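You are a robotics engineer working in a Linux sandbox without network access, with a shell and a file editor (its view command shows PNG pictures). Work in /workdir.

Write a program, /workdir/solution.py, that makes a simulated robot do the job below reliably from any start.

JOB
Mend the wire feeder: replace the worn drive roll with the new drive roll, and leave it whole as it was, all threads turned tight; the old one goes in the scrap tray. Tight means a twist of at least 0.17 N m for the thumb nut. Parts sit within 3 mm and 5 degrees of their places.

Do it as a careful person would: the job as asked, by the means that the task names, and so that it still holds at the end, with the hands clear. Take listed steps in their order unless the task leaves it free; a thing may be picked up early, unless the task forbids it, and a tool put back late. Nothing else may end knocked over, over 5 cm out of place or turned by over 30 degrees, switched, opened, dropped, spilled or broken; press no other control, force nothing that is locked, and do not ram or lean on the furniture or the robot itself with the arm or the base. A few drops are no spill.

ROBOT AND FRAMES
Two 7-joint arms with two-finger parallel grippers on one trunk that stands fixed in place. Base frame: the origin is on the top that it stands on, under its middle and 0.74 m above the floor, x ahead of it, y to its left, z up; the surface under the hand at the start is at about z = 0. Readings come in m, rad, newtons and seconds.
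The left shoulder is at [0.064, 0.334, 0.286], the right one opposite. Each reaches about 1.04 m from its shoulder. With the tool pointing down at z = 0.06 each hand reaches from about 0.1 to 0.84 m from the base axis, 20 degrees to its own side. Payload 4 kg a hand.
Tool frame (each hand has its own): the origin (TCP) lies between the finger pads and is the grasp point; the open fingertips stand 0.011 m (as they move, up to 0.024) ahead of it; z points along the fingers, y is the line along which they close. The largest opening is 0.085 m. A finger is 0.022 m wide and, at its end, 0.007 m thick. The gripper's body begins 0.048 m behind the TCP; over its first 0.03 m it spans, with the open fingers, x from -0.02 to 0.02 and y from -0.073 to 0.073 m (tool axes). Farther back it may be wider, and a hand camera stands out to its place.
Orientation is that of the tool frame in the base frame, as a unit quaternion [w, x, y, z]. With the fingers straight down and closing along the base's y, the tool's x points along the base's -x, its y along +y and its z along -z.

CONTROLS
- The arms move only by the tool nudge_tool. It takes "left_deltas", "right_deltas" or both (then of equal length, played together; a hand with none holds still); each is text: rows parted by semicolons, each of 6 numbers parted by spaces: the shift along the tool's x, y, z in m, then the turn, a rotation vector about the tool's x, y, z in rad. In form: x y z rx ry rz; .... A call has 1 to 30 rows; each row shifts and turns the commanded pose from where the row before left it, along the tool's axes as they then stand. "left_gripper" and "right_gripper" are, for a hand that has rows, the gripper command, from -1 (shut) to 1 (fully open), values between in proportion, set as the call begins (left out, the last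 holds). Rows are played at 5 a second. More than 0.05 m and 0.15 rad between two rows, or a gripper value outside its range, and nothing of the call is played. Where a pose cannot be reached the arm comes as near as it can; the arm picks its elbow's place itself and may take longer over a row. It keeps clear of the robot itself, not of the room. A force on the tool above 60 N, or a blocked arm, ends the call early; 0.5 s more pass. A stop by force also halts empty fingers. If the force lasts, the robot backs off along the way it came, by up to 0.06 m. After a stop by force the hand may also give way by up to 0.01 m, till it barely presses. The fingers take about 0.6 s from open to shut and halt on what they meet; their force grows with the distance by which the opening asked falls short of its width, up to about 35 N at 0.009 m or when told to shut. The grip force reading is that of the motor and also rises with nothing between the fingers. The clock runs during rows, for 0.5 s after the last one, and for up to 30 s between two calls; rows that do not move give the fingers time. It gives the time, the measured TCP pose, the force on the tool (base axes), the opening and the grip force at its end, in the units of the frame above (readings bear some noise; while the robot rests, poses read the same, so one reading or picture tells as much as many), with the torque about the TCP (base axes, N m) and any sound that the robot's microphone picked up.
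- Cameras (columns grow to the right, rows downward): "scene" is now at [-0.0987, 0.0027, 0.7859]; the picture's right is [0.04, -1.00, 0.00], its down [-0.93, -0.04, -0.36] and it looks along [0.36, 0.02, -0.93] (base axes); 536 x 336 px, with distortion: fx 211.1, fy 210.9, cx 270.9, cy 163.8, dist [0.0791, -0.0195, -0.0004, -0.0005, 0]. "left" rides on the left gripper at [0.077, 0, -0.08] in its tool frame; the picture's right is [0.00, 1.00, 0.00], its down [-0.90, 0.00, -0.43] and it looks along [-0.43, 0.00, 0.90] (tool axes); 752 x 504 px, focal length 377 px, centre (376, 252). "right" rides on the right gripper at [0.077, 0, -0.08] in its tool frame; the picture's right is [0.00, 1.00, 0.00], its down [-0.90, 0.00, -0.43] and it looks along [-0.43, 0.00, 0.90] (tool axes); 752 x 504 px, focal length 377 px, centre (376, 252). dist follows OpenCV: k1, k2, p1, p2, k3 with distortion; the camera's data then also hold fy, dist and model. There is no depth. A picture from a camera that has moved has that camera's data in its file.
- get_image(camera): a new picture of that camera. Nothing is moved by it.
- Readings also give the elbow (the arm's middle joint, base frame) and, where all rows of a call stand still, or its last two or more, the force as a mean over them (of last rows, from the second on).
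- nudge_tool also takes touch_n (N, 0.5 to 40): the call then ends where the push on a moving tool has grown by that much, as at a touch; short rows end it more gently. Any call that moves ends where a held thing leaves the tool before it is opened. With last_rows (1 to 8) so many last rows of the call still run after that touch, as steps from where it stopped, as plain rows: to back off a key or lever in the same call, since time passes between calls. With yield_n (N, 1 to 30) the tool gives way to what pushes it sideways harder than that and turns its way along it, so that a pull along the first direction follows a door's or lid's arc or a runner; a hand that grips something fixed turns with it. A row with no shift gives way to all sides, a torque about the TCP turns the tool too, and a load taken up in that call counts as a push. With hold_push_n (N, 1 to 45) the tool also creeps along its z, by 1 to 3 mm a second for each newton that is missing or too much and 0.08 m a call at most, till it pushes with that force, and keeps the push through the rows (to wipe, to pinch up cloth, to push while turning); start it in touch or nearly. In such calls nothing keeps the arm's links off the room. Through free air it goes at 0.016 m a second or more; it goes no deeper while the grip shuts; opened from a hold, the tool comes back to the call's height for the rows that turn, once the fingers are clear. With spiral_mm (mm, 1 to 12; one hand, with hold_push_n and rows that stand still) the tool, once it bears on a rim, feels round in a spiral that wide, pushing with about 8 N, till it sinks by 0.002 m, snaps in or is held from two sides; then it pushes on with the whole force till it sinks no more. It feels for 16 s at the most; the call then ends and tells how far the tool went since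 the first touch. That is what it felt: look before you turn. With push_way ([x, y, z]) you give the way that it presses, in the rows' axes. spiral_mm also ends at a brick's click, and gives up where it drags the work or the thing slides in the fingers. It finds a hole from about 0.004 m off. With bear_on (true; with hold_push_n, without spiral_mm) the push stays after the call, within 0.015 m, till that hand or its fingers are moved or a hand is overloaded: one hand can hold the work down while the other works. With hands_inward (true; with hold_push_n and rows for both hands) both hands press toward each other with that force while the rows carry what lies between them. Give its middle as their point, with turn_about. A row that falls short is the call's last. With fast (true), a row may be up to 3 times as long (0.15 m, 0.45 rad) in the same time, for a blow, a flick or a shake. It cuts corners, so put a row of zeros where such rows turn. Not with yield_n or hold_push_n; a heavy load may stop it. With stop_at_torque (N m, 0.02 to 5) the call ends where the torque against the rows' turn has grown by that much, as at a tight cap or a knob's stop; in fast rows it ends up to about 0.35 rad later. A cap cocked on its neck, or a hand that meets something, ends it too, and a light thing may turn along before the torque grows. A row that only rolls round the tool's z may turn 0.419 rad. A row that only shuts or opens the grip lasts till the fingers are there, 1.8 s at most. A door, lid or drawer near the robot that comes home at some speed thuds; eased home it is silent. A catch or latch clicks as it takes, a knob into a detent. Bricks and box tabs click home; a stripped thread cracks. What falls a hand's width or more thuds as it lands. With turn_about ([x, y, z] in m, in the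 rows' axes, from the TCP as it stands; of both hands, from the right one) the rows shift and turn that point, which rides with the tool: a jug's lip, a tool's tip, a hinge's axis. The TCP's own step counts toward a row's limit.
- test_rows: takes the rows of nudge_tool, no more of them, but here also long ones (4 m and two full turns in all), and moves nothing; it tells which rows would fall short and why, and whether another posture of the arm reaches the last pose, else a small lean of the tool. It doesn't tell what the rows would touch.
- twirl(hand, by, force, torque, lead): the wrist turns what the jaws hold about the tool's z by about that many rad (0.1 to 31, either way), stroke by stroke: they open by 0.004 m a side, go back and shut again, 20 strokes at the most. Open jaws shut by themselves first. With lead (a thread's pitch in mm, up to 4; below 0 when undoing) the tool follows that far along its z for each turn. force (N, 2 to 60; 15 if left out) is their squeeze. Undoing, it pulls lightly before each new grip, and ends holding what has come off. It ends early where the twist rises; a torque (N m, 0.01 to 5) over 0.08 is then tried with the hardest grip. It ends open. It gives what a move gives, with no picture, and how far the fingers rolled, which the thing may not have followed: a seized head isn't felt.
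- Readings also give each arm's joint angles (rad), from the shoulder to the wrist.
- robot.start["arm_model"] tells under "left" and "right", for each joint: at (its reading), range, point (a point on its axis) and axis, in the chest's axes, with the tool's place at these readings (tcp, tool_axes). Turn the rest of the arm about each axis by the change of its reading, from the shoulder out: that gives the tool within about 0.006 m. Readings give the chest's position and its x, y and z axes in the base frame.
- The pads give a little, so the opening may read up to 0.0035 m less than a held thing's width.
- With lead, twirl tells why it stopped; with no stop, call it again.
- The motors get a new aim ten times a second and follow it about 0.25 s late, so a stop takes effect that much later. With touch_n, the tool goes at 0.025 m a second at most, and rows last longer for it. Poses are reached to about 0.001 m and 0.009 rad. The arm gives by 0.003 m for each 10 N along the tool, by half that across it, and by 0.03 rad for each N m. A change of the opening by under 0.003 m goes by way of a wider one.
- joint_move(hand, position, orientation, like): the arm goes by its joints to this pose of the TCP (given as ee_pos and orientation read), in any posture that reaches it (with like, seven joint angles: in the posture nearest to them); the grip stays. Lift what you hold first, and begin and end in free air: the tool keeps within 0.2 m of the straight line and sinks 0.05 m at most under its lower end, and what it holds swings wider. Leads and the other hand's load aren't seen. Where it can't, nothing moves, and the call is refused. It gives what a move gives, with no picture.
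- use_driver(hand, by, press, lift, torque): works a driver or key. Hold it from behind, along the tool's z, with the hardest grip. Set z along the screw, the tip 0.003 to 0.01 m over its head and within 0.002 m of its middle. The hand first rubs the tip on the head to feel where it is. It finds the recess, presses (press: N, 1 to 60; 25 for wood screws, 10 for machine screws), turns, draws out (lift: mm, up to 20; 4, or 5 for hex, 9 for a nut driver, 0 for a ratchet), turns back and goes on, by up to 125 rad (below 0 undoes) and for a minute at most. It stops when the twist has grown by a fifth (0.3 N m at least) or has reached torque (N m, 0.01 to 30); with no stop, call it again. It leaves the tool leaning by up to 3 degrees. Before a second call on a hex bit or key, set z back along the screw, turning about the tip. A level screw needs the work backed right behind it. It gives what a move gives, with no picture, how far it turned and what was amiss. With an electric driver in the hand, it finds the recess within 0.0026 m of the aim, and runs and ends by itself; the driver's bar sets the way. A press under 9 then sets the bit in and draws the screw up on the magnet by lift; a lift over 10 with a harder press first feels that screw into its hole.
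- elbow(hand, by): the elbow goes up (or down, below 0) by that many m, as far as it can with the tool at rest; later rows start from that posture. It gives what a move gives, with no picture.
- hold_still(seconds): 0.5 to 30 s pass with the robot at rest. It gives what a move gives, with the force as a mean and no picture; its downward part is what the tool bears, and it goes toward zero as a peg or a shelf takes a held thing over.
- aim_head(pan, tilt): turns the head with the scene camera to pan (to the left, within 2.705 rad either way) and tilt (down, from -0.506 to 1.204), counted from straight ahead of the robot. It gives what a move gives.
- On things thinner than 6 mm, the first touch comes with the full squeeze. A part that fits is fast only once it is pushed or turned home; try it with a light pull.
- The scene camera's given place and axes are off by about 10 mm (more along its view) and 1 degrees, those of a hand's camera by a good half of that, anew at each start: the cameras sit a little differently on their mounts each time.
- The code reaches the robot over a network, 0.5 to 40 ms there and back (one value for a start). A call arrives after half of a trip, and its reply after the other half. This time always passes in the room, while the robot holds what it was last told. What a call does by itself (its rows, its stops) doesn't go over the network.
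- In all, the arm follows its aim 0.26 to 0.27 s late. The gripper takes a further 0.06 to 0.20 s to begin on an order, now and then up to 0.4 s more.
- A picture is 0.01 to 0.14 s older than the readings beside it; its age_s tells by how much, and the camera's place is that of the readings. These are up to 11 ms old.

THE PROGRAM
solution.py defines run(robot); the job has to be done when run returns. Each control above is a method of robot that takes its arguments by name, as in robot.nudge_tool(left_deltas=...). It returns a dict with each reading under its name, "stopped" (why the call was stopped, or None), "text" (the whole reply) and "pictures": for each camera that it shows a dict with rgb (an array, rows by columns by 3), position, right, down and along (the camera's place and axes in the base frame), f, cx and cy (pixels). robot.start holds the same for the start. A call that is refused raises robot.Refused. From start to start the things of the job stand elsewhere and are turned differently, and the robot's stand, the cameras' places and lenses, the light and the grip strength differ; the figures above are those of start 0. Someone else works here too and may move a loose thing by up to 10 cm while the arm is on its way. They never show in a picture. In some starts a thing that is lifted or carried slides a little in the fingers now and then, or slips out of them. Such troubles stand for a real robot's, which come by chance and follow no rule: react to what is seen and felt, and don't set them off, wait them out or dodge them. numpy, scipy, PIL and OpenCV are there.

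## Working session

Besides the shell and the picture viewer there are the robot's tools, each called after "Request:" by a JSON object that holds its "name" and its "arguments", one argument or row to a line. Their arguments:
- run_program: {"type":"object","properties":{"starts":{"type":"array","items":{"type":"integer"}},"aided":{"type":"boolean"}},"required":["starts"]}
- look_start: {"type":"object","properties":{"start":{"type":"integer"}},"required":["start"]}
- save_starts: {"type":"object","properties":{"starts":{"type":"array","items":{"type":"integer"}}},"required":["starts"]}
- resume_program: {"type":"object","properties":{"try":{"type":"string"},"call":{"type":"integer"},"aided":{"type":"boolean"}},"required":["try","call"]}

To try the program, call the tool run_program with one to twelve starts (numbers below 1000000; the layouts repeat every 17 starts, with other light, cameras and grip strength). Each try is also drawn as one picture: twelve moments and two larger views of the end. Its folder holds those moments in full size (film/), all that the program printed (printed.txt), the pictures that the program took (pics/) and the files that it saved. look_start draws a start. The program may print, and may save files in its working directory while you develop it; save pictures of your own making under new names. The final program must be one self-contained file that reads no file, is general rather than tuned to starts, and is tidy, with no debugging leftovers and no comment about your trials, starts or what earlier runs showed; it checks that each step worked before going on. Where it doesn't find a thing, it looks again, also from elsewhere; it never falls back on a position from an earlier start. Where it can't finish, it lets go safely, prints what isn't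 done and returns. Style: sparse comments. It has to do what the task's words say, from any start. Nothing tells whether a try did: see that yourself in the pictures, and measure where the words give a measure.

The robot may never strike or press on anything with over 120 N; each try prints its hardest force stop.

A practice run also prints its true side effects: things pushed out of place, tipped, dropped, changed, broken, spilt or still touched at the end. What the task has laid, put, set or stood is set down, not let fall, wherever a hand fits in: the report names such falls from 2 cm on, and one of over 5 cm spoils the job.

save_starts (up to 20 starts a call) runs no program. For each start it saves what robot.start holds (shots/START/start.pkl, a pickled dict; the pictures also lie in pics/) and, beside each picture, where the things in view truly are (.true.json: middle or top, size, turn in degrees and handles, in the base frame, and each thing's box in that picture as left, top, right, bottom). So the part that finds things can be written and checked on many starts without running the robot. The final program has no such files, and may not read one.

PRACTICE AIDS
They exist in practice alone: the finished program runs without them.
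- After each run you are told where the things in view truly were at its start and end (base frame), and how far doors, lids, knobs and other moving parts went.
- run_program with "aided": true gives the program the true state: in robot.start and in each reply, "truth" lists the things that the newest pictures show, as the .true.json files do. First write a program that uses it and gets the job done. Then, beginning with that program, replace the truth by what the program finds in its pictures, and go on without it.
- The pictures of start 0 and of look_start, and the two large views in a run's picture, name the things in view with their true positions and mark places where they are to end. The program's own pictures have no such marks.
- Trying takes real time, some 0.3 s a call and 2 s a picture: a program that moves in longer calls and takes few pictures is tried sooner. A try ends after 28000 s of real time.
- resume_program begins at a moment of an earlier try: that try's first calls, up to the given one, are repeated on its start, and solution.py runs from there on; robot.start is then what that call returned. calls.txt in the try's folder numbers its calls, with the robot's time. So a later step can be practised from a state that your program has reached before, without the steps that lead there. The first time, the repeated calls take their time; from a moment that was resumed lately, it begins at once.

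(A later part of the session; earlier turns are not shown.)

Request:
{"name": "run_program", "arguments": {
  "starts": [0],
  "aided": true
}}

```text
start 0: the program ran to its end; ended at 25 s after 28 calls; force stops 0; side effects: none; picture: runs/002_start0/film.png
truly, at the start (base frame, m): new drive roll middle [0.325, 0.197, 0.006], turned 49.0 degrees; bearing bridge middle [0.22, -0.15, 0.072], turned -90.0 degrees; thumb nut middle [0.22, -0.095, 0.085], turned -90.0 degrees; thumb nut middle [0.22, -0.205, 0.085], turned -90.0 degrees; worn drive roll middle [0.22, -0.15, 0.048], turned -90.0 degrees; scrap top [0.22, -0.41, 0.004], turned -87.0 degrees; leaflet middle [0.498, -0.108, 0.133], turned -101.0 degrees; scrap tray middle [0.22, -0.41, 0.015], turned -87.0 degrees
truly, at the end (base frame, m): new drive roll middle [0.325, 0.197, 0.006], turned 49.0 degrees; spacer collar middle [0.22, -0.15, 0.06], turned -90.0 degrees; bearing bridge middle [0.22, -0.15, 0.072], turned -90.0 degrees; thumb nut middle [0.22, -0.095, 0.085], turned -90.0 degrees; thumb nut middle [0.22, -0.205, 0.085], turned -90.0 degrees; worn drive roll middle [0.22, -0.15, 0.048], turned -90.0 degrees; scrap top [0.22, -0.41, 0.004], turned -87.0 degrees; leaflet middle [0.498, -0.108, 0.133], turned -101.0 degrees; scrap tray middle [0.22, -0.41, 0.015], turned -87.0 degrees
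r [-0.2 -0.1  0.4] [0.    0.002 0.004] None [-1.096, -0.693, -1.206, 2.232, -0.674, 1.276, -2.929] [] 20.1
0 0.0422 0.1
None
move [ 0.22 -0.15  0.2 ] err [-0.5  1.   0.3] [0.    0.    0.004] None [-1.105, -0.716, -1.196, 2.231, -0.688, 1.295, -2.908] [] 21.4
-0.25 0.0327 0.0
None
move [ 0.22 -0.15  0.2 ] err [0.  0.  0.3] [ 0.     0.    -0.006] None [-1.121, -0.738, -1.18, 2.232, -0.698, 1.316, -2.869] [] 22.7
-0.5 0.0212 0.1
None
move [ 0.22 -0.15  0.2 ] err [-0.1 -0.3 -1. ] [0.    0.    0.004] None [-1.122, -0.742, -1.182, 2.236, -0.702, 1.316, -2.875] [] 24.0
-0.75 0.0107 0.0
None
move [ 0.22 -0.15  0.2 ] err [-0.1 -0.2  0.2] [0.    0.    0.004] None [-1.121, -0.74, -1.178, 2.232, -0.7, 1.318, -2.875] [] 25.3
-1 0.0 26.3
None
{'stopped': None, 'text': "right hand would fall short: row 1, 2 (row 1: the arm would meet the robot's body; short by 0.0 m and 2.827 rad; no clear posture reaches the last pose from here; it does with the tool turned by [0.262, 0.035, 0.0] rad about the base axes)", 'right hand would fall short': "row 1, 2 (row 1: the arm would meet the robot's body; short by 0.0 m and 2.827 rad; no clear posture reaches the last pose from here; it does with the tool turned by [0.262, 0.035, 0.0] rad about the base axes)", 'truth': [{'name': 'new drive roll', 'centre': [0.325, 0.197, 0.006], 'size': [0.04, 0.04, 0.012], 'yaw': 49.0, 'tilt': 0, 'foot_top_z': [0.0, 0.012]}, {'name': 'spacer collar', 'centre': [0.22, -0.15, 0.06], 'size': [0.022, 0.022, 0.012], 'yaw': -90.0, 'tilt': 0, 'foot_top_z': [0.054, 0.066]}, {'name': 'bearing bridge', 'centre': [0.22, -0.15, 0.072], 'size': [0.14, 0.026, 0.01], 'yaw': -90.0, 'tilt': 0, 'foot_top_z': [0.067, 0.077]}, {'name': 'thumb nut', 'centre': [0.22, -0.095, 0.085], 'size': [0.025, 0.025, 0.017], 'yaw': -90.0, 'tilt':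 0, 'foot_top_z': [0.076, 0.093]}, {'name': 'thumb nut', 'centre': [0.22, -0.205, 0.085], 'size': [0.025, 0.025, 0.017], 'yaw': -90.0, 'tilt': 0, 'foot_top_z': [0.076, 0.093]}, {'name': 'worn drive roll', 'centre': [0.22, -0.15, 0.048], 'size': [0.04, 0.04, 0.012], 'yaw': -90.0, 'tilt': 0, 'foot_top_z': [0.042, 0.054]}, {'name': 'scrap', 'top': [0.22, -0.41, 0.004], 'size': [0.134, 0.104], 'yaw': -87.0}, {'name': 'leaflet', 'centre': [0.498, -0.108, 0.133], 'size': [0.42, 0.193, 0.265], 'yaw': -101.0, 'tilt': 0, 'foot_top_z': [0.0, 0.265]}, {'name': 'scrap tray', 'centre': [0.22, -0.41, 0.015], 'size': [0.14, 0.11, 0.03], 'yaw': -87.0, 'tilt': 0, 'foot_top_z': [0.0, 0.03]}], 'pictures': {}}
```

```bash
cd /workdir/runs/002_start0; ls . pics film; cut -c1-600 printed.txt | head -120; head -5 calls.txt | cut -c1-300
```

```text
.:
calls.txt
film
film.png
pics
printed.txt
shots.pkl
solution.py

film:
00_0s.png
01_0s.png
02_5s.png
03_5s.png
04_12s.png
05_12s.png
06_18s.png
07_18s.png
08_23s.png
09_23s.png
10_25s.png
11_25s.png

pics:
000_left.json
000_left.png
000_right.json
000_right.png
000_scene.json
000_scene.png
002_right.json
002_right.png
005_right.json
005_right.png
007_right.json
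007_right.png
009_right.json
009_right.png
013_right.json
013_right.png
016_right.json
016_right.png
020_right.json
020_right.png
022_right.json
022_right.png
024_right.json
024_right.png
027_right.json
027_right.png
029_right.json
029_right.png
031_right.json
031_right.png
clock: 0.0
left_ee_pos: [0.4546, -0.0691, 0.3829]
left_orientation: [0.0, 0.0, 1.0, 0.0]
left_wrist_force: [-1.1, -0.2, -0.3]
left_moment: [0.01, -0.01, -0.02]
left_gripper_width: 0.0851
left_grip_force: 0.0
left_joint angles: [0.813, 0.651, 0.07, 0.689, -0.044, 1.803, 2.374]
left_elbow: [0.2401, 0.1445, 0.6179]
right_ee_pos: [0.4011, -0.5092, 0.3346]
right_orientation: [0.0, 0.0, 1.0, 0.0]
right_wrist_force: [-0.4, -0.2, -0.1]
right_moment: [-0.03, 0.01, -0.01]
right_gripper_width: 0.0853
right_grip_force: 0.0
right_joint angles: [-0.01, 0.192, 0.59, 1.583, -0.108, 1.4, -2.532]
right_elbow: [0.1431, -0.3392, 0.6971]
chest position: [0.0, 0.0, 0.2858]
chest axes: [[1.0, 0.0, 0.0], [0.0, 1.0, 0.0], [0.0, 0.0, 1.0]]
head pan, tilt: [0.042, 1.201]
move [ 0.22 -0.15  0.3 ] err [ 0.4 -0.1 -0.6] [ 0.004 -0.    -0.   ] None [-1.019, -0.698, -0.962, 1.991, -0.552, 1.593, -2.969] [] 3.8
clock: 3.8
left_ee_pos: [0.4547, -0.0691, 0.3829]
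left_orientation: [0.0, 0.0, 1.0, 0.0]
left_wrist_force: [-0.7, -0.7, 0.1]
left_moment: [0.03, 0.02, 0.03]
left_gripper_width: 0.0851
left_grip_force: 0.2
left_joint angles: [0.813, 0.651, 0.07, 0.689, -0.044, 1.803, 2.374]
left_elbow: [0.2401, 0.1445, 0.6179]
right_ee_pos: [0.2204, -0.1501, 0.2994]
right_orientation: [0.0, 0.0, 1.0, -0.002]
right_wrist_force: [-1.0, 0.2, 0.5]
right_moment: [0.01, 0.0, -0.01]
right_gripper_width: 0.0853
right_grip_force: 0.1
right_joint angles: [-1.019, -0.698, -0.962, 1.991, -0.552, 1.593, -2.969]
right_elbow: [-0.091, -0.0993, 0.6033]
right joints allow a turn about the tool's z of: [0.0, -6.283]
chest position: [0.0, 0.0, 0.2858]
chest axes: [[1.0, 0.0, 0.0], [0.0, 1.0, 0.0], [0.0, 0.0, 1.0]]
head pan, tilt: [0.042, 1.201] ['stopped', 'text', 'clock', 'left_ee_pos', 'left_orientation', 'left_wrist_force', 'left_moment', 'left_gripper_width', 'left_grip_force', 'left_joint angles', 'left_elbow', 'right_ee_pos', 'right_orientation', 'right_wrist_force', 'right_moment', 'right_gripper_width', 'right_grip_force', 'right_joint angles', 'right_elbow', "right joints allow a turn about the tool's z of", 'chest position', 'chest axes', 'head pan, tilt', 'truth', 'pictures']
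taken ['stopped', 'text', 'taken', 'truth', 'pictures']
move [ 0.22 -0.15  0.14] err [-1.6  0.6  1.8] [-0.002  0.004 -0.   ] None [-1.232, -0.771, -1.37, 2.351, -0.845, 1.157, -2.777] [] 5.2
[{'name': 'new drive roll', 'centre': [0.325, 0.197, 0.006], 'size': [0.04, 0.04, 0.012], 'yaw': 49.0, 'tilt': 0, 'foot_top_z': [0.0, 0.012]}, {'name': 'spacer collar', 'centre': [0.22, -0.15, 0.06], 'size': [0.022, 0.022, 0.012], 'yaw': -90.0, 'tilt': 0, 'foot_top_z': [0.054, 0.066]}, {'name': 'bearing bridge', 'centre': [0.22, -0.15, 0.072], 'size': [0.14, 0.026, 0.01], 'yaw': -90.0, 'tilt': 0, 'foot_top_z': [0.067, 0.077]}, {'name': 'thumb nut', 'centre': [0.22, -0.095, 0.085], 'size': [0.025, 0.025, 0.017], 'yaw': -90.0, 'tilt': 0, 'foot_top_z': [0.076, 0.093]}, {'name': 'thumb nut', 'cent
move [ 0.26 -0.15  0.13] err [ 0.3 -1.  -0.6] [-0.004  0.    -0.   ] None [-1.426, -0.778, -1.504, 2.297, -0.897, 1.119, -2.693] [] 6.3
move [ 0.22 -0.15  0.14] err [0.5 1.  0.7] [ 0.     -0.0028 -0.0028] None [-1.269, -0.403, -1.738, 2.349, -0.567, 0.806, -1.637] [] 9.3
move [ 0.22 -0.15  0.14] err [-0.4  0.7 -0.9] [ 0.004 -0.006  0.002] None [-1.227, -0.757, -1.395, 2.354, -0.843, 1.124, -2.798] [] 12.2
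move [ 0.22 -0.15  0.14] err [-0.3 -0.1  0. ] [-0.     -0.0061 -1.2878] None [-1.23, -0.78, -1.374, 2.353, -0.85, 1.15, -3.06] [] 13.4
move [ 0.22 -0.15  0.14] err [ 0.1  0.  -0.3] [ 0.002  0.004 -0.006] None [-1.239, -0.754, -1.4, 2.349, -0.838, 1.129, -2.787] [] 14.7
move [ 0.2  -0.15  0.12] err [10.4  0.7 10.3] [ 0.0058  0.2967 -0.0018] None [-0.798, -0.724, -1.36, 2.525, -0.894, 0.709, -3.06] [] 16.4
move [ 0.22 -0.15  0.2 ] err [-0.4 -0.1 -0.1] [-0.    -0.006  0.002] None [-1.058, -0.644, -1.229, 2.238, -0.646, 1.22, -2.99] [] 17.5
move [ 0.22 -0.15  0.2 ] err [-0.2 -0.1 -0.6] [ 0.     0.002 -0.006] None [-1.084, -0.665, -1.227, 2.234, -0.66, 1.246, -2.951] [] 18.8
0.5 0.0646 0.0
None
move [ 0.22 -0.15  0.2 ] err [-0.2 -0.1  0.4] [0.    0.002 0.004] None [-1.096, -0.693, -1.206, 2.232, -0.674, 1.276, -2.929] [] 20.1
0 0.0422 0.1
None
move [ 0.22 -0.15  0.2 ] err [-0.5  1.   0.3] [0.    0.    0.004] None [-1.105, -0.716, -1.196, 2.231, -0.688, 1.295, -2.908] [] 21.4
-0.25 0.0327 0.0
None
move [ 0.22 -0.15  0.2 ] err [0.  0.  0.3] [ 0.     0.    -0.006] None [-1.121, -0.738, -1.18, 2.232, -0.698, 1.316, -2.869] [] 22.7
-0.5 0.0212 0.1
None
move [ 0.22 -0.15  0.2 ] err [-0.1 -0.3 -1. ] [0.    0.    0.004] None [-1.122, -0.742, -1.182, 2.236, -0.702, 1.316, -2.875] [] 24.0
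-0.75 0.0107 0.0
None
move [ 0.22 -0.15  0.2 ] err [-0.1 -0.2  0.2] [0.    0.    0.004] None [-1.121, -0.74, -1.178, 2.232, -0.7, 1.318, -2.875] [] 25.3
-1 0.0 26.3
None
{'stopped': None, 'text': "right hand would fall short: row 1, 2 (row 1: the arm would meet the robot's body; short by 0.0 m and 2.827 rad; no clear posture reaches the last pose from here; it does with the tool turned by [0.262, 0.035, 0.0] rad about the base axes)", 'right hand would fall short': "row 1, 2 (row 1: the arm would meet the robot's body; short by 0.0 m and 2.827 rad; no clear posture reaches the last pose from here; it does with the tool turned by [0.262, 0.035, 0.0] rad about the base axes)", 'truth': [{'name': 'new drive roll', 'centre': [0.325, 0.197, 0.006], 'size': [0.04, 0
1 3.8 s nudge_tool
2 3.8 s get_image
3 5.2 s nudge_tool
4 5.2 s get_image
5 6.3 s nudge_tool
```

View /workdir/runs/002_start0/film.png

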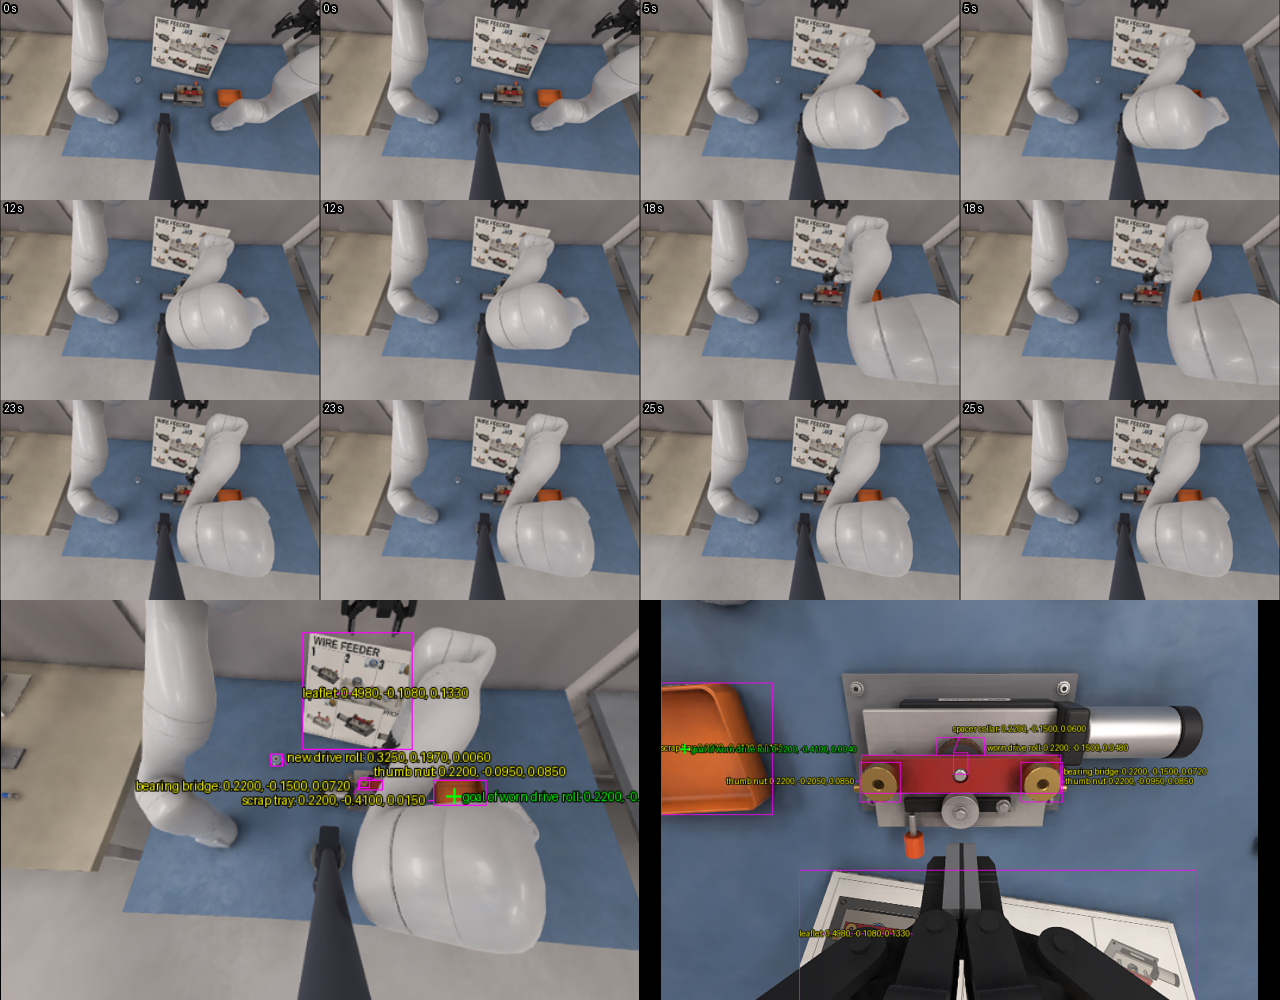

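```bash
cd /workdir; cat > mont.py <<'E'
import sys
from PIL import Image
out=sys.argv[1]; cols=int(sys.argv[2]); sc=float(sys.argv[3]); fs=sys.argv[4:]
ims=[Image.open(f).convert('RGB') for f in fs]
w=int(max(i.width for i in ims)*sc); h=int(max(i.height for i in ims)*sc)
W=Image.new('RGB',(w*cols,h*((len(ims)+cols-1)//cols)))
from PIL import ImageDraw
for k,i in enumerate(ims):
    i=i.resize((int(i.width*sc),int(i.height*sc)),Image.LANCZOS); ImageDraw.Draw(i).text((3,3),fs[k][-40:],fill=(255,255,0))
    W.paste(i,(w*(k%cols),h*(k//cols)))
W.save(out)
E
cd runs/002_start0/pics; python3 /workdir/mont.py /workdir/pics/a.png 2 1.2 005_right.png 007_right.png 009_right.png 016_right.png
```

```text
(no output)
```

View /workdir/pics/a.png

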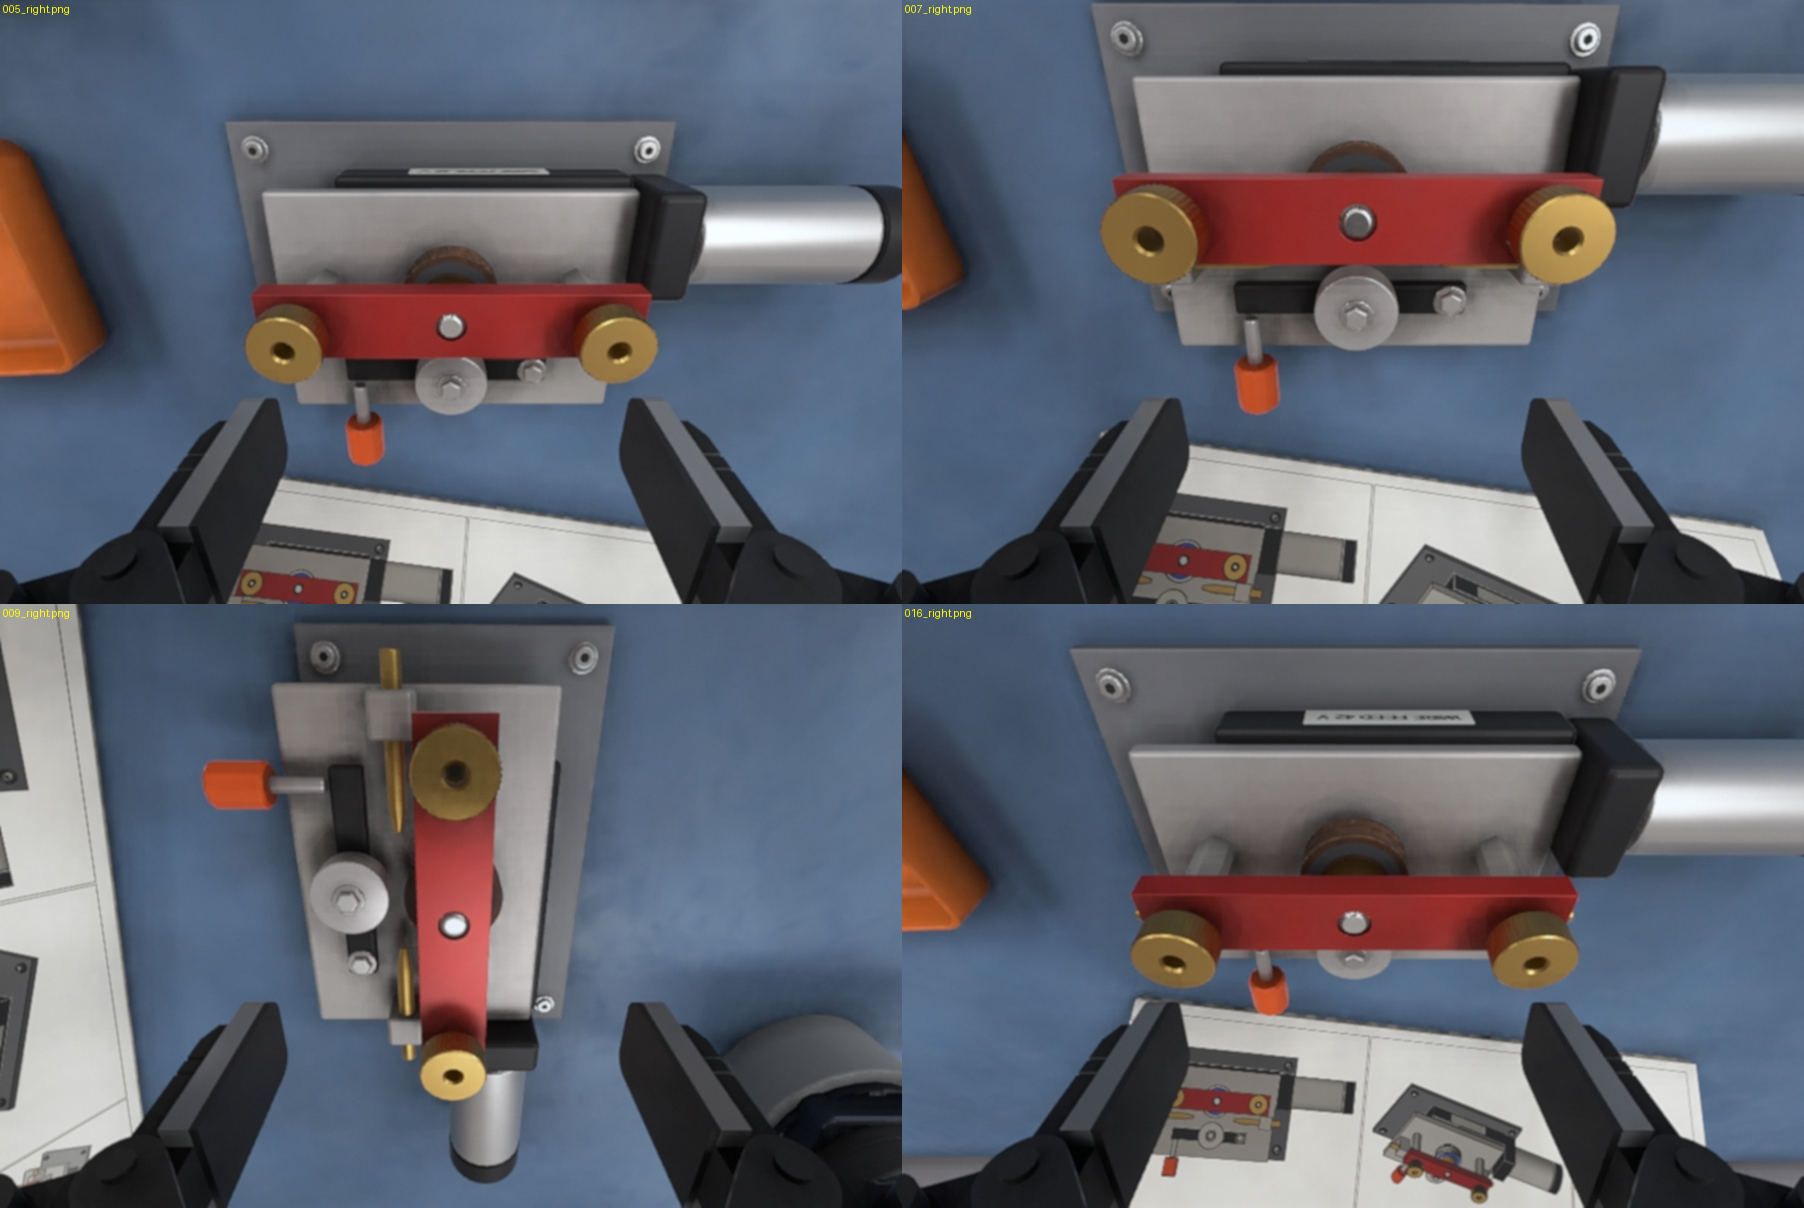

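```bash
cd /workdir; cat > lib0.py <<'E'
import numpy as np, pickle, time
from scipy.spatial.transform import Rotation as Rot
np.set_printoptions(suppress=True,linewidth=200)
def down(yaw):
    c,s=np.cos(yaw),np.sin(yaw)
    return np.array([[c,s,0],[s,-c,0],[0,0,-1.]])
SHOTS=[]
class A:
    def __init__(s,robot,hand):
        s.r=robot; s.h=hand; s.last=robot.start
        if hand+'_ee_pos' not in s.last: s.last=robot.hold_still(seconds=0.5)
    def pose(s):
        q=s.last[s.h+'_orientation']
        return np.array(s.last[s.h+'_ee_pos']), Rot.from_quat([q[1],q[2],q[3],q[0]]).as_matrix()
    def rep(s,tag,r=None):
        if r is not None: s.last=r
        r=s.last;h=s.h
        ex={k:v for k,v in r.items() if not k.startswith(('left_','right_','chest','head','truth','pictures','text','clock','left joints','right joints')) and v is not None}
        p,R=s.pose()
        print('%.1f'%r['clock'],tag,'p',r[h+'_ee_pos'],'yaw %.3f'%np.arctan2(R[1,0],R[0,0]),'F',r[h+'_wrist_force'],'M',r[h+'_moment'],'w',r[h+'_gripper_width'],r[h+'_grip_force'],'q',np.round(r[h+'_joint angles'],2),ex)
    def move(s,p,R=None,step=0.04,w=None,extra=0,**kw):
        p0,R0=s.pose(); p=np.array(p,float)
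        if R is None: R=s.R
        s.R=R
        rv=Rot.from_matrix(R0.T@R).as_rotvec()
        n=int(max(1,np.ceil(np.linalg.norm(p-p0)/step),np.ceil(np.linalg.norm(rv)/0.14)))
        rows=[];Rc=R0
        for i in range(n):
            rows.append(np.r_[Rc.T@(p-p0)/n,rv/n]); Rc=Rc@Rot.from_rotvec(rv/n).as_matrix()
        rows+=[np.zeros(6)]*extra
        a={s.h+'_deltas':'; '.join(' '.join('%.6f'%x for x in r) for r in rows)}
        if w is not None: a[s.h+'_gripper']=w/0.0425-1
        s.last=s.r.nudge_tool(**a,**kw)
        p1,R1=s.pose()
        s.rep('move err %s'%np.round((p1-p)*1e3,1))
    def still(s,n=1,w=None,**kw):
        a={s.h+'_deltas':';'.join(['0 0 0 0 0 0']*n)}
        if w is not None: a[s.h+'_gripper']=w/0.0425-1
        s.rep('still',s.r.nudge_tool(**a,**kw))
    def pic(s,tag=''):
        r=s.r.get_image(camera=s.h)
        d=dict(r['pictures'][s.h]); d['tag']=tag; d['hand']=s.h; d['truth']=r.get('truth'); d['state']={k:v for k,v in s.last.items() if k.startswith(s.h+'_')}
        SHOTS.append(d); pickle.dump(SHOTS,open('shots.pkl','wb'))
        return r
def tr(r,*names):
    for t in r.get('truth') or []:
        if any(n in t['name'] for n in names): print('    T',t['name'],t['centre'],t['yaw'],t['tilt'],t['foot_top_z'])
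E
cat > e.py <<'E'
def run(robot):
    a=A(robot,'left')
    c=np.array([0.22,-0.15,0])
    a.move([0.3,0.05,0.38],down(np.pi))
    a.move([0.25,0.1,0.2],down(1.5*np.pi))
    a.move([0.25,0.1,0.04])
    a.still(2);a.still(2);a.move([0.25,0.1,0.04]);a.move([0.25,0.1,0.04]);a.move([0.25,0.1,0.04],extra=2)
    for w in (0.085,0.06,0.04,0.025,0.0):
        a.still(1,w=w)
        a.move([0.25,0.1,0.005],step=0.002,touch_n=3)
        a.still(3)
        a.move([0.25,0.1,0.04])
    a.move([0.25,0.1,0.2],w=0.045)
    n=c+[0,0.055,0]
    a.move(n+[0,0,0.2]);a.move(n+[0,0,0.13]);a.move(n+[0,0,0.13])
    a.move(n+[0,0,0.105],step=0.005,touch_n=5)
    a.pic()
    a.rep('twirl',robot.twirl(hand='left',by=-6,lead=-1.0,force=30,torque=0.6)); print(a.last['text'])
    tr(a.pic(),'nut')
    a.rep('twirl',robot.twirl(hand='left',by=-30,lead=-1.0))
    tr(a.pic(),'nut')
E
cat lib0.py e.py > solution.py
```

```text
(no output)
```

Request:
{"name": "run_program", "arguments": {
  "starts": [0],
  "aided": true
}}

```text
start 0: the program ran to its end; ended at 146 s after 38 calls; force stops 0; side effects: none; picture: runs/003_start0/film.png
truly, at the start (base frame, m): new drive roll middle [0.325, 0.197, 0.006], turned 49.0 degrees; bearing bridge middle [0.22, -0.15, 0.072], turned -90.0 degrees; thumb nut middle [0.22, -0.095, 0.085], turned -90.0 degrees; thumb nut middle [0.22, -0.205, 0.085], turned -90.0 degrees; worn drive roll middle [0.22, -0.15, 0.048], turned -90.0 degrees; scrap top [0.22, -0.41, 0.004], turned -87.0 degrees; leaflet middle [0.498, -0.108, 0.133], turned -101.0 degrees; scrap tray middle [0.22, -0.41, 0.015], turned -87.0 degrees
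truly, at the end (base frame, m): bearing bridge middle [0.22, -0.15, 0.072], turned -90.0 degrees; thumb nut middle [0.22, -0.095, 0.088], turned -56.0 degrees; thumb nut middle [0.22, -0.205, 0.085], turned -90.0 degrees; worn drive roll middle [0.22, -0.15, 0.048], turned -90.0 degrees; scrap top [0.22, -0.41, 0.004], turned -87.0 degrees; leaflet middle [0.498, -0.108, 0.133], turned -101.0 degrees; scrap tray middle [0.22, -0.41, 0.015], turned -87.0 degrees
-0.6 -0.3  0.8] p [0.2494, 0.0997, 0.0408] yaw -1.571 F [0.9, -0.4, -0.2] M [-0.01, -0.06, -0.01] w 0.0 25.7 q [ 0.9   0.52  0.03  2.34 -0.06  0.28  0.76] {}
41.8 move err [ 0.6 -2.2 -2.5] p [0.2506, 0.0978, 0.1975] yaw -1.574 F [0.6, -0.1, -0.6] M [0.02, 0.01, 0.04] w 0.0455 0.1 q [ 0.91  0.13  0.04  2.11 -0.01  0.9   0.7 ] {}
44.1 move err [1.5 1.7 1.3] p [0.2215, -0.0933, 0.2013] yaw -1.571 F [-0.2, -0.1, 0.3] M [-0.01, 0.02, 0.0] w 0.0455 0.1 q [ 1.19  0.44 -0.02  1.64  0.01  1.06  0.36] {}
45.9 move err [-0.2 -1.3 -0.2] p [0.2198, -0.0963, 0.1298] yaw -1.571 F [0.4, -0.6, -0.4] M [-0.01, -0.03, 0.02] w 0.0455 0.1 q [ 1.19  0.54 -0.03  1.75  0.02  0.84  0.34] {}
46.6 move err [ 0.  -0.1  0.7] p [0.22, -0.0951, 0.1307] yaw -1.571 F [0.6, -0.4, 0.5] M [-0.01, 0.01, 0.01] w 0.0455 0.1 q [ 1.19  0.55 -0.03  1.74  0.02  0.86  0.35] {}
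48.3 move err [ 0.6 -0.9 -0.3] p [0.2206, -0.0959, 0.1047] yaw -1.571 F [0.1, 0.3, 0.6] M [-0.03, 0.0, 0.03] w 0.0455 0.1 q [ 1.19  0.59 -0.02  1.77  0.03  0.79  0.34] {}
76.3 twirl p [0.22, -0.095, 0.1064] yaw 1.290 F [0.3, -0.7, 0.1] M [0.0, 0.02, 0.02] w 0.0381 0.1 q [ 1.63  0.64  0.63  1.78 -0.48  0.88 -2.06] {'fingers rolled': -6.004, 'strokes': 3}
clock: 76.3
left_ee_pos: [0.22, -0.095, 0.1064]
left_orientation: [-0.002, 0.799, 0.601, 0.002]
left_wrist_force: [0.3, -0.7, 0.1]
left_mean force: [0.0, -0.18, -0.08]
left_moment: [0.0, 0.02, 0.02]
left_gripper_width: 0.0381
left_grip_force: 0.1
left_joint angles: [1.627, 0.644, 0.634, 1.784, -0.475, 0.876, -2.065]
left_elbow: [0.0519, 0.0731, 0.6171]
right_ee_pos: [0.4011, -0.5093, 0.3345]
right_orientation: [0.0, 0.0, 1.0, 0.0]
right_wrist_force: [0.2, -0.4, 0.2]
right_mean force: [-0.12, 0.0, 0.05]
right_moment: [0.04, 0.01, -0.04]
right_gripper_width: 0.0853
right_grip_force: 0.1
right_joint angles: [-0.01, 0.192, 0.59, 1.583, -0.108, 1.4, -2.532]
right_elbow: [0.1431, -0.3392, 0.6971]
chest position: [0.0, 0.0, 0.2858]
chest axes: [[1.0, 0.0, 0.0], [0.0, 1.0, 0.0], [0.0, 0.0, 1.0]]
head pan, tilt: [0.042, 1.201]
fingers rolled: -6.004
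strokes: 3
    T thumb nut [0.22, -0.095, 0.086] -106.0 0 [0.077, 0.094]
    T thumb nut [0.22, -0.205, 0.085] -90.0 0 [0.076, 0.093]
146.2 twirl p [0.2203, -0.0947, 0.1093] yaw 2.156 F [0.5, 0.3, -0.7] M [0.0, 0.02, 0.03] w 0.0381 0.1 q [ 1.64  0.65  0.68  1.78 -0.52  0.9  -2.88] {'fingers rolled': -13.439, 'strokes': 5}
    T thumb nut [0.22, -0.095, 0.088] -56.0 0 [0.08, 0.097]
    T thumb nut [0.22, -0.205, 0.085] -90.0 0 [0.076, 0.093]
```

```bash
cd /workdir; d=$(ls -d runs/* | tail -1); cut -c1-420 $d/printed.txt | grep -v '^right_\|^chest\|^left_'; ls $d/pics
```

```text
1.8 move err [-0.1 -0.3  1.9] p [0.2999, 0.0497, 0.3819] yaw -3.142 F [0.8, 0.4, 0.7] M [-0.05, 0.03, 0.0] w 0.0851 0.0 q [0.86 0.13 0.   1.48 0.   1.53 2.28] {}
4.7 move err [-1.5  1.7 -2.5] p [0.2485, 0.1017, 0.1975] yaw -1.568 F [-0.4, 0.1, -0.1] M [0.0, -0.01, 0.0] w 0.0851 0.1 q [ 0.93  0.13  0.06  2.12 -0.01  0.91  0.7 ] {}
6.0 move err [ 0.8 -2.3 -1.3] p [0.2508, 0.0977, 0.0387] yaw -1.569 F [-0.3, 0.1, -0.3] M [0.02, 0.02, -0.03] w 0.0851 0.2 q [ 0.92  0.52  0.06  2.33 -0.09  0.29  0.78] {}
7.0 still p [0.251, 0.0976, 0.0391] yaw -1.568 F [0.1, -0.1, -0.3] M [0.01, -0.02, 0.0] w 0.0851 0.0 q [ 0.92  0.52  0.06  2.33 -0.09  0.29  0.78] {}
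7.9 still p [0.2509, 0.0977, 0.039] yaw -1.568 F [0.6, 0.1, 0.0] M [0.0, 0.03, -0.01] w 0.0851 0.1 q [ 0.92  0.52  0.06  2.33 -0.09  0.29  0.78] {}
8.7 move err [ 0.1 -0.3 -0.1] p [0.2501, 0.0997, 0.0399] yaw -1.578 F [-0.4, -0.2, 0.5] M [0.05, 0.01, 0.01] w 0.0851 0.0 q [ 0.9   0.52  0.04  2.33 -0.09  0.29  0.8 ] {}
9.4 move err [ 0.  -0.4 -0.2] p [0.25, 0.0996, 0.0398] yaw -1.568 F [-0.7, 0.1, -0.6] M [-0.01, -0.03, 0.01] w 0.0851 0.0 q [ 0.92  0.52  0.06  2.34 -0.09  0.28  0.78] {}
10.5 move err [-0.2  0.6  1. ] p [0.2498, 0.1006, 0.041] yaw -1.568 F [-0.5, 0.0, 0.5] M [0.01, 0.0, 0.0] w 0.0851 0.1 q [ 0.92  0.52  0.06  2.34 -0.09  0.29  0.79] {}
11.3 still p [0.2498, 0.1007, 0.0409] yaw -1.568 F [-0.2, -0.1, -0.1] M [0.01, 0.03, -0.02] w 0.0851 0.2 q [ 0.92  0.52  0.06  2.34 -0.09  0.29  0.79] {}
15.3 move err [-0.1  1.1  6. ] p [0.2499, 0.1011, 0.011] yaw -1.568 F [-0.6, 1.3, 0.6] M [0.02, -0.04, 0.0] w 0.0851 0.4 q [ 0.89  0.61  0.02  2.35 -0.1   0.18  0.8 ] {'stopped': "stopped in row 18 (left hand): the force on the tool changed by as much as was asked; the commanded pose now lies on the row's line, as far along as the tool got", 'stopped in row 18 (left hand)': "the force on the tool changed by as much a
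16.5 still p [0.2499, 0.101, 0.011] yaw -1.578 F [0.1, 0.6, 0.5] M [0.01, -0.03, 0.0] w 0.0851 0.1 q [ 0.89  0.61  0.02  2.35 -0.09  0.18  0.8 ] {}
17.5 move err [-0.1  0.5  1.2] p [0.2499, 0.1005, 0.0412] yaw -1.569 F [0.8, -0.7, 0.5] M [0.01, 0.01, 0.0] w 0.0851 0.1 q [ 0.91  0.52  0.05  2.33 -0.08  0.3   0.78] {}
18.6 still p [0.2498, 0.1013, 0.0413] yaw -1.569 F [0.5, 0.8, -0.5] M [0.04, 0.01, 0.03] w 0.0603 0.0 q [ 0.91  0.52  0.05  2.34 -0.08  0.3   0.78] {}
21.8 move err [ 0.8 -0.6 13.9] p [0.2508, 0.0994, 0.0189] yaw -1.569 F [0.1, -0.2, 1.1] M [-0.03, 0.01, 0.01] w 0.0603 0.1 q [ 0.9   0.59  0.03  2.34 -0.08  0.22  0.78] {'stopped': "stopped in row 13 (left hand): the force on the tool changed by as much as was asked; the commanded pose now lies on the row's line, as far along as the tool got", 'stopped in row 13 (left hand)': "the force on the tool changed by as much
22.9 still p [0.2508, 0.0994, 0.0189] yaw -1.569 F [0.1, -1.2, -0.4] M [-0.02, -0.02, -0.01] w 0.0603 0.1 q [ 0.9   0.59  0.03  2.34 -0.08  0.22  0.78] {}
23.7 move err [-0.6  0.3  0. ] p [0.2494, 0.1003, 0.04] yaw -1.571 F [-0.7, -0.4, 0.5] M [0.01, 0.05, 0.0] w 0.0603 0.1 q [ 0.9   0.52  0.04  2.34 -0.08  0.28  0.77] {}
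24.6 still p [0.2495, 0.1002, 0.04] yaw -1.571 F [0.3, -0.6, -0.2] M [0.02, 0.0, 0.0] w 0.0406 0.0 q [ 0.9   0.52  0.04  2.34 -0.08  0.28  0.77] {}
27.3 move err [-0.3  0.1 17.5] p [0.2497, 0.1001, 0.0225] yaw -1.571 F [0.9, 0.5, 1.1] M [0.06, 0.04, -0.02] w 0.0406 0.1 q [ 0.89  0.57  0.03  2.35 -0.08  0.22  0.78] {'stopped': "stopped in row 11 (left hand): the force on the tool changed by as much as was asked; the commanded pose now lies on the row's line, as far along as the tool got", 'stopped in row 11 (left hand)': "the force on the tool changed by as much 
28.4 still p [0.2497, 0.1001, 0.0225] yaw -1.571 F [-0.3, -0.2, 0.1] M [0.0, 0.04, -0.01] w 0.0406 0.0 q [ 0.89  0.57  0.03  2.35 -0.08  0.21  0.78] {}
29.2 move err [-0.2 -0.6 -0.6] p [0.2498, 0.0994, 0.0394] yaw -1.571 F [0.6, 0.1, -0.3] M [-0.04, 0.01, -0.03] w 0.0406 0.0 q [ 0.92  0.52  0.04  2.33 -0.07  0.29  0.76] {}
30.1 still p [0.2499, 0.0995, 0.0394] yaw -1.571 F [-0.4, -0.1, -0.2] M [0.0, -0.02, 0.02] w 0.0252 0.0 q [ 0.92  0.52  0.04  2.33 -0.07  0.29  0.76] {}
32.7 move err [ 0.2 -0.4 18.8] p [0.2502, 0.0996, 0.0238] yaw -1.571 F [-0.1, -1.3, 0.1] M [-0.01, 0.03, -0.01] w 0.0252 0.1 q [ 0.9   0.57  0.03  2.34 -0.07  0.23  0.76] {'stopped': "stopped in row 10 (left hand): the force on the tool changed by as much as was asked; the commanded pose now lies on the row's line, as far along as the tool got", 'stopped in row 10 (left hand)': "the force on the tool changed by as mu
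33.9 still p [0.2502, 0.0995, 0.0238] yaw -1.571 F [0.0, 0.0, 1.3] M [0.02, 0.03, 0.01] w 0.0252 0.0 q [ 0.91  0.57  0.04  2.34 -0.07  0.23  0.76] {}
34.6 move err [ 0.9 -0.4 -0.7] p [0.2509, 0.0996, 0.0393] yaw -1.571 F [0.2, 0.6, -0.1] M [0.04, 0.0, 0.01] w 0.0252 0.0 q [ 0.91  0.52  0.04  2.33 -0.06  0.29  0.76] {}
35.9 still p [0.2509, 0.0997, 0.0393] yaw -1.571 F [-0.6, 0.2, -0.5] M [0.04, -0.03, 0.01] w 0.0 25.6 q [ 0.91  0.52  0.04  2.33 -0.06  0.29  0.76] {}
38.5 move err [-1.4  0.3 18.9] p [0.2486, 0.1003, 0.0239] yaw -1.571 F [-0.1, -0.5, 1.7] M [-0.04, 0.01, 0.02] w 0.0 25.1 q [ 0.9   0.57  0.03  2.35 -0.07  0.23  0.76] {'stopped': "stopped in row 10 (left hand): the force on the tool changed by as much as was asked; the commanded pose now lies on the row's line, as far along as the tool got", 'stopped in row 10 (left hand)': "the force on the tool changed by as much 
39.6 still p [0.2487, 0.1002, 0.0239] yaw -1.571 F [0.4, 0.4, 0.5] M [-0.01, -0.01, 0.02] w 0.0 25.7 q [ 0.91  0.57  0.03  2.35 -0.07  0.23  0.76] {}
40.4 move err [-0.6 -0.3  0.8] p [0.2494, 0.0997, 0.0408] yaw -1.571 F [0.9, -0.4, -0.2] M [-0.01, -0.06, -0.01] w 0.0 25.7 q [ 0.9   0.52  0.03  2.34 -0.06  0.28  0.76] {}
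41.8 move err [ 0.6 -2.2 -2.5] p [0.2506, 0.0978, 0.1975] yaw -1.574 F [0.6, -0.1, -0.6] M [0.02, 0.01, 0.04] w 0.0455 0.1 q [ 0.91  0.13  0.04  2.11 -0.01  0.9   0.7 ] {}
44.1 move err [1.5 1.7 1.3] p [0.2215, -0.0933, 0.2013] yaw -1.571 F [-0.2, -0.1, 0.3] M [-0.01, 0.02, 0.0] w 0.0455 0.1 q [ 1.19  0.44 -0.02  1.64  0.01  1.06  0.36] {}
45.9 move err [-0.2 -1.3 -0.2] p [0.2198, -0.0963, 0.1298] yaw -1.571 F [0.4, -0.6, -0.4] M [-0.01, -0.03, 0.02] w 0.0455 0.1 q [ 1.19  0.54 -0.03  1.75  0.02  0.84  0.34] {}
46.6 move err [ 0.  -0.1  0.7] p [0.22, -0.0951, 0.1307] yaw -1.571 F [0.6, -0.4, 0.5] M [-0.01, 0.01, 0.01] w 0.0455 0.1 q [ 1.19  0.55 -0.03  1.74  0.02  0.86  0.35] {}
48.3 move err [ 0.6 -0.9 -0.3] p [0.2206, -0.0959, 0.1047] yaw -1.571 F [0.1, 0.3, 0.6] M [-0.03, 0.0, 0.03] w 0.0455 0.1 q [ 1.19  0.59 -0.02  1.77  0.03  0.79  0.34] {}
76.3 twirl p [0.22, -0.095, 0.1064] yaw 1.290 F [0.3, -0.7, 0.1] M [0.0, 0.02, 0.02] w 0.0381 0.1 q [ 1.63  0.64  0.63  1.78 -0.48  0.88 -2.06] {'fingers rolled': -6.004, 'strokes': 3}
clock: 76.3
head pan, tilt: [0.042, 1.201]
fingers rolled: -6.004
strokes: 3
    T thumb nut [0.22, -0.095, 0.086] -106.0 0 [0.077, 0.094]
    T thumb nut [0.22, -0.205, 0.085] -90.0 0 [0.076, 0.093]
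146.2 twirl p [0.2203, -0.0947, 0.1093] yaw 2.156 F [0.5, 0.3, -0.7] M [0.0, 0.02, 0.03] w 0.0381 0.1 q [ 1.64  0.65  0.68  1.78 -0.52  0.9  -2.88] {'fingers rolled': -13.439, 'strokes': 5}
    T thumb nut [0.22, -0.095, 0.088] -56.0 0 [0.08, 0.097]
    T thumb nut [0.22, -0.205, 0.085] -90.0 0 [0.076, 0.093]
000_left.json
000_left.png
000_right.json
000_right.png
000_scene.json
000_scene.png
042_left.json
042_left.png
045_left.json
045_left.png
048_left.json
048_left.png
```

```bash
cd /workdir; sed -i "s/'left joints','right joints'))/'left joints','right joints','stopped in'))/" lib0.py; cat > e.py <<'E'
def run(robot):
    a=A(robot,'left')
    c=np.array([0.22,-0.15,0])
    n=c+[0,0.055,0]
    for k in range(4):
        t=time.time()
        a.rep('twirl',robot.twirl(hand='left',by=-30,lead=-1.25))
        tr(a.pic(),'nut')
        if a.last['left_gripper_width']<0.028: break
    print(a.last['text'][-400:])
    p,R=a.pose(); a.R=R
    a.move(p+[0,0,0.02],step=0.004,touch_n=6)
    tr(a.pic(),'nut')
    a.move(p+[0,0,0.05],down(np.pi))
    tr(a.pic(),'nut')
    a.move([0.25,0.08,0.16],down(1.5*np.pi))
    a.move([0.25,0.08,0.04])
    tr(a.pic(),'nut')
    a.move([0.25,0.08,0.02],step=0.002,touch_n=3)
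    a.still(1,w=0.045)
    a.move([0.25,0.08,0.06])
    tr(a.pic(),'nut')
    a.move([0.25,0.08,0.16])
    n=c+[0,-0.055,0]
    a.move(n+[0,0,0.16]);a.move(n+[0,0,0.13]);a.move(n+[0,0,0.13])
    a.pic()
    for d in (-1,1):
        a.rep('roll',robot.nudge_tool(left_deltas=';'.join(['0 0 0 0 0 %f'%(d*0.4)]*7)))
    for d in (-1,1):
        try: a.rep('roll',robot.nudge_tool(left_deltas=';'.join(['0 0 %f 0 0 %f'%(d*0.0001,d*0.4)]*7)))
        except robot.Refused as e: print(e)
    a.rep('hold',robot.hold_still(seconds=0.5))
E
cat lib0.py e.py > solution.py
```

```text
(no output)
```

Request:
{"name": "resume_program", "arguments": {
  "try": "003_start0",
  "call": 37,
  "aided": true
}}

```text
start 0: the program crashed; ended at 439 s after 16 calls; force stops 0; side effects: none; picture: runs/004_start0/film.png
truly, at the start (base frame, m): new drive roll middle [0.325, 0.197, 0.006], turned 49.0 degrees; bearing bridge middle [0.22, -0.15, 0.072], turned -90.0 degrees; thumb nut middle [0.22, -0.095, 0.085], turned -90.0 degrees; thumb nut middle [0.22, -0.205, 0.085], turned -90.0 degrees; worn drive roll middle [0.22, -0.15, 0.048], turned -90.0 degrees; scrap top [0.22, -0.41, 0.004], turned -87.0 degrees; leaflet middle [0.498, -0.108, 0.133], turned -101.0 degrees; scrap tray middle [0.22, -0.41, 0.015], turned -87.0 degrees
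truly, at the end (base frame, m): spacer collar middle [0.22, -0.15, 0.06], turned -90.0 degrees; bearing bridge middle [0.22, -0.15, 0.072], turned -90.0 degrees; thumb nut middle [0.22, -0.095, 0.091], turned -55.0 degrees; thumb nut middle [0.22, -0.205, 0.085], turned -90.0 degrees; worn drive roll middle [0.22, -0.15, 0.048], turned -90.0 degrees; scrap top [0.22, -0.41, 0.004], turned -87.0 degrees; leaflet middle [0.498, -0.108, 0.133], turned -101.0 degrees; scrap tray middle [0.22, -0.41, 0.015], turned -87.0 degrees
0.192, 0.59, 1.583, -0.108, 1.4, -2.532]
right_elbow: [0.1431, -0.3392, 0.6971]
chest position: [0.0, 0.0, 0.2858]
chest axes: [[1.0, 0.0, 0.0], [0.0, 1.0, 0.0], [0.0, 0.0, 1.0]]
head pan, tilt: [0.042, 1.201]
fingers rolled: -12.584
strokes: 6
436.1 move err [-0.2  0.6 -0.1] p [0.2204, -0.0957, 0.1362] yaw 2.239 F [-0.2, 0.7, -0.4] M [0.04, -0.02, 0.03] w 0.0382 0.0 q [ 1.8   0.67  0.92  1.76 -0.61  1.01 -2.89] {}
    T thumb nut [0.22, -0.095, 0.091] -55.0 0 [0.082, 0.099]
    T thumb nut [0.22, -0.205, 0.085] -90.0 0 [0.076, 0.093]
437.2 move err [ -0.9   0.3 -18.4] p [0.2197, -0.096, 0.1479] yaw 2.566 F [0.3, -1.1, 0.0] M [0.02, 0.01, -0.02] w 0.0382 0.0 q [ 1.93  0.78  1.21  1.75 -0.78  1.18 -3.06] {'left hand out of reach, approached as far as the arm can': "row 3 (row 3: the arm would meet the robot's body; short by 0.002 m and 0.052 rad)"}
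    T thumb nut [0.22, -0.095, 0.091] -55.0 0 [0.082, 0.099]
    T thumb nut [0.22, -0.205, 0.085] -90.0 0 [0.076, 0.093]
438.0 move err [ -30.  -176.   -11.9] p [0.22, -0.096, 0.1481] yaw 2.566 F [0.3, 0.5, 0.0] M [0.03, 0.01, 0.02] w 0.0382 0.0 q [ 1.93  0.78  1.2   1.75 -0.78  1.18 -3.06] {'left hand out of reach, approached as far as the arm can': "row 1 (row 1: the arm would meet the robot's body; short by 0.011 m and 0.14 rad)"}
438.7 move err [ -30.2 -174.8  108. ] p [0.2198, -0.0948, 0.148] yaw 2.578 F [-0.6, -0.3, 0.8] M [-0.02, 0.02, 0.0] w 0.0382 0.0 q [ 1.93  0.78  1.21  1.75 -0.78  1.18 -3.07] {'left hand out of reach, approached as far as the arm can': "row 1 (row 1: the arm would meet the robot's body; short by 0.012 m and 0.122 rad)"}
    T thumb nut [0.22, -0.095, 0.091] -55.0 0 [0.082, 0.099]
    T thumb nut [0.22, -0.205, 0.085] -90.0 0 [0.076, 0.093]
Traceback (most recent call last):
  File "solution.py", line 66, in run
    a.move([0.25,0.08,0.02],step=0.002,touch_n=3)
    ~~~~~~^^^^^^^^^^^^^^^^^^^^^^^^^^^^^^^^^^^^^^^
  File "solution.py", line 33, in move
    s.last=s.r.nudge_tool(**a,**kw)
           ~~~~~~~~~~~~~~^^^^^^^^^^
Refused: deltas must be text of numbers, spaces and semicolons
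```

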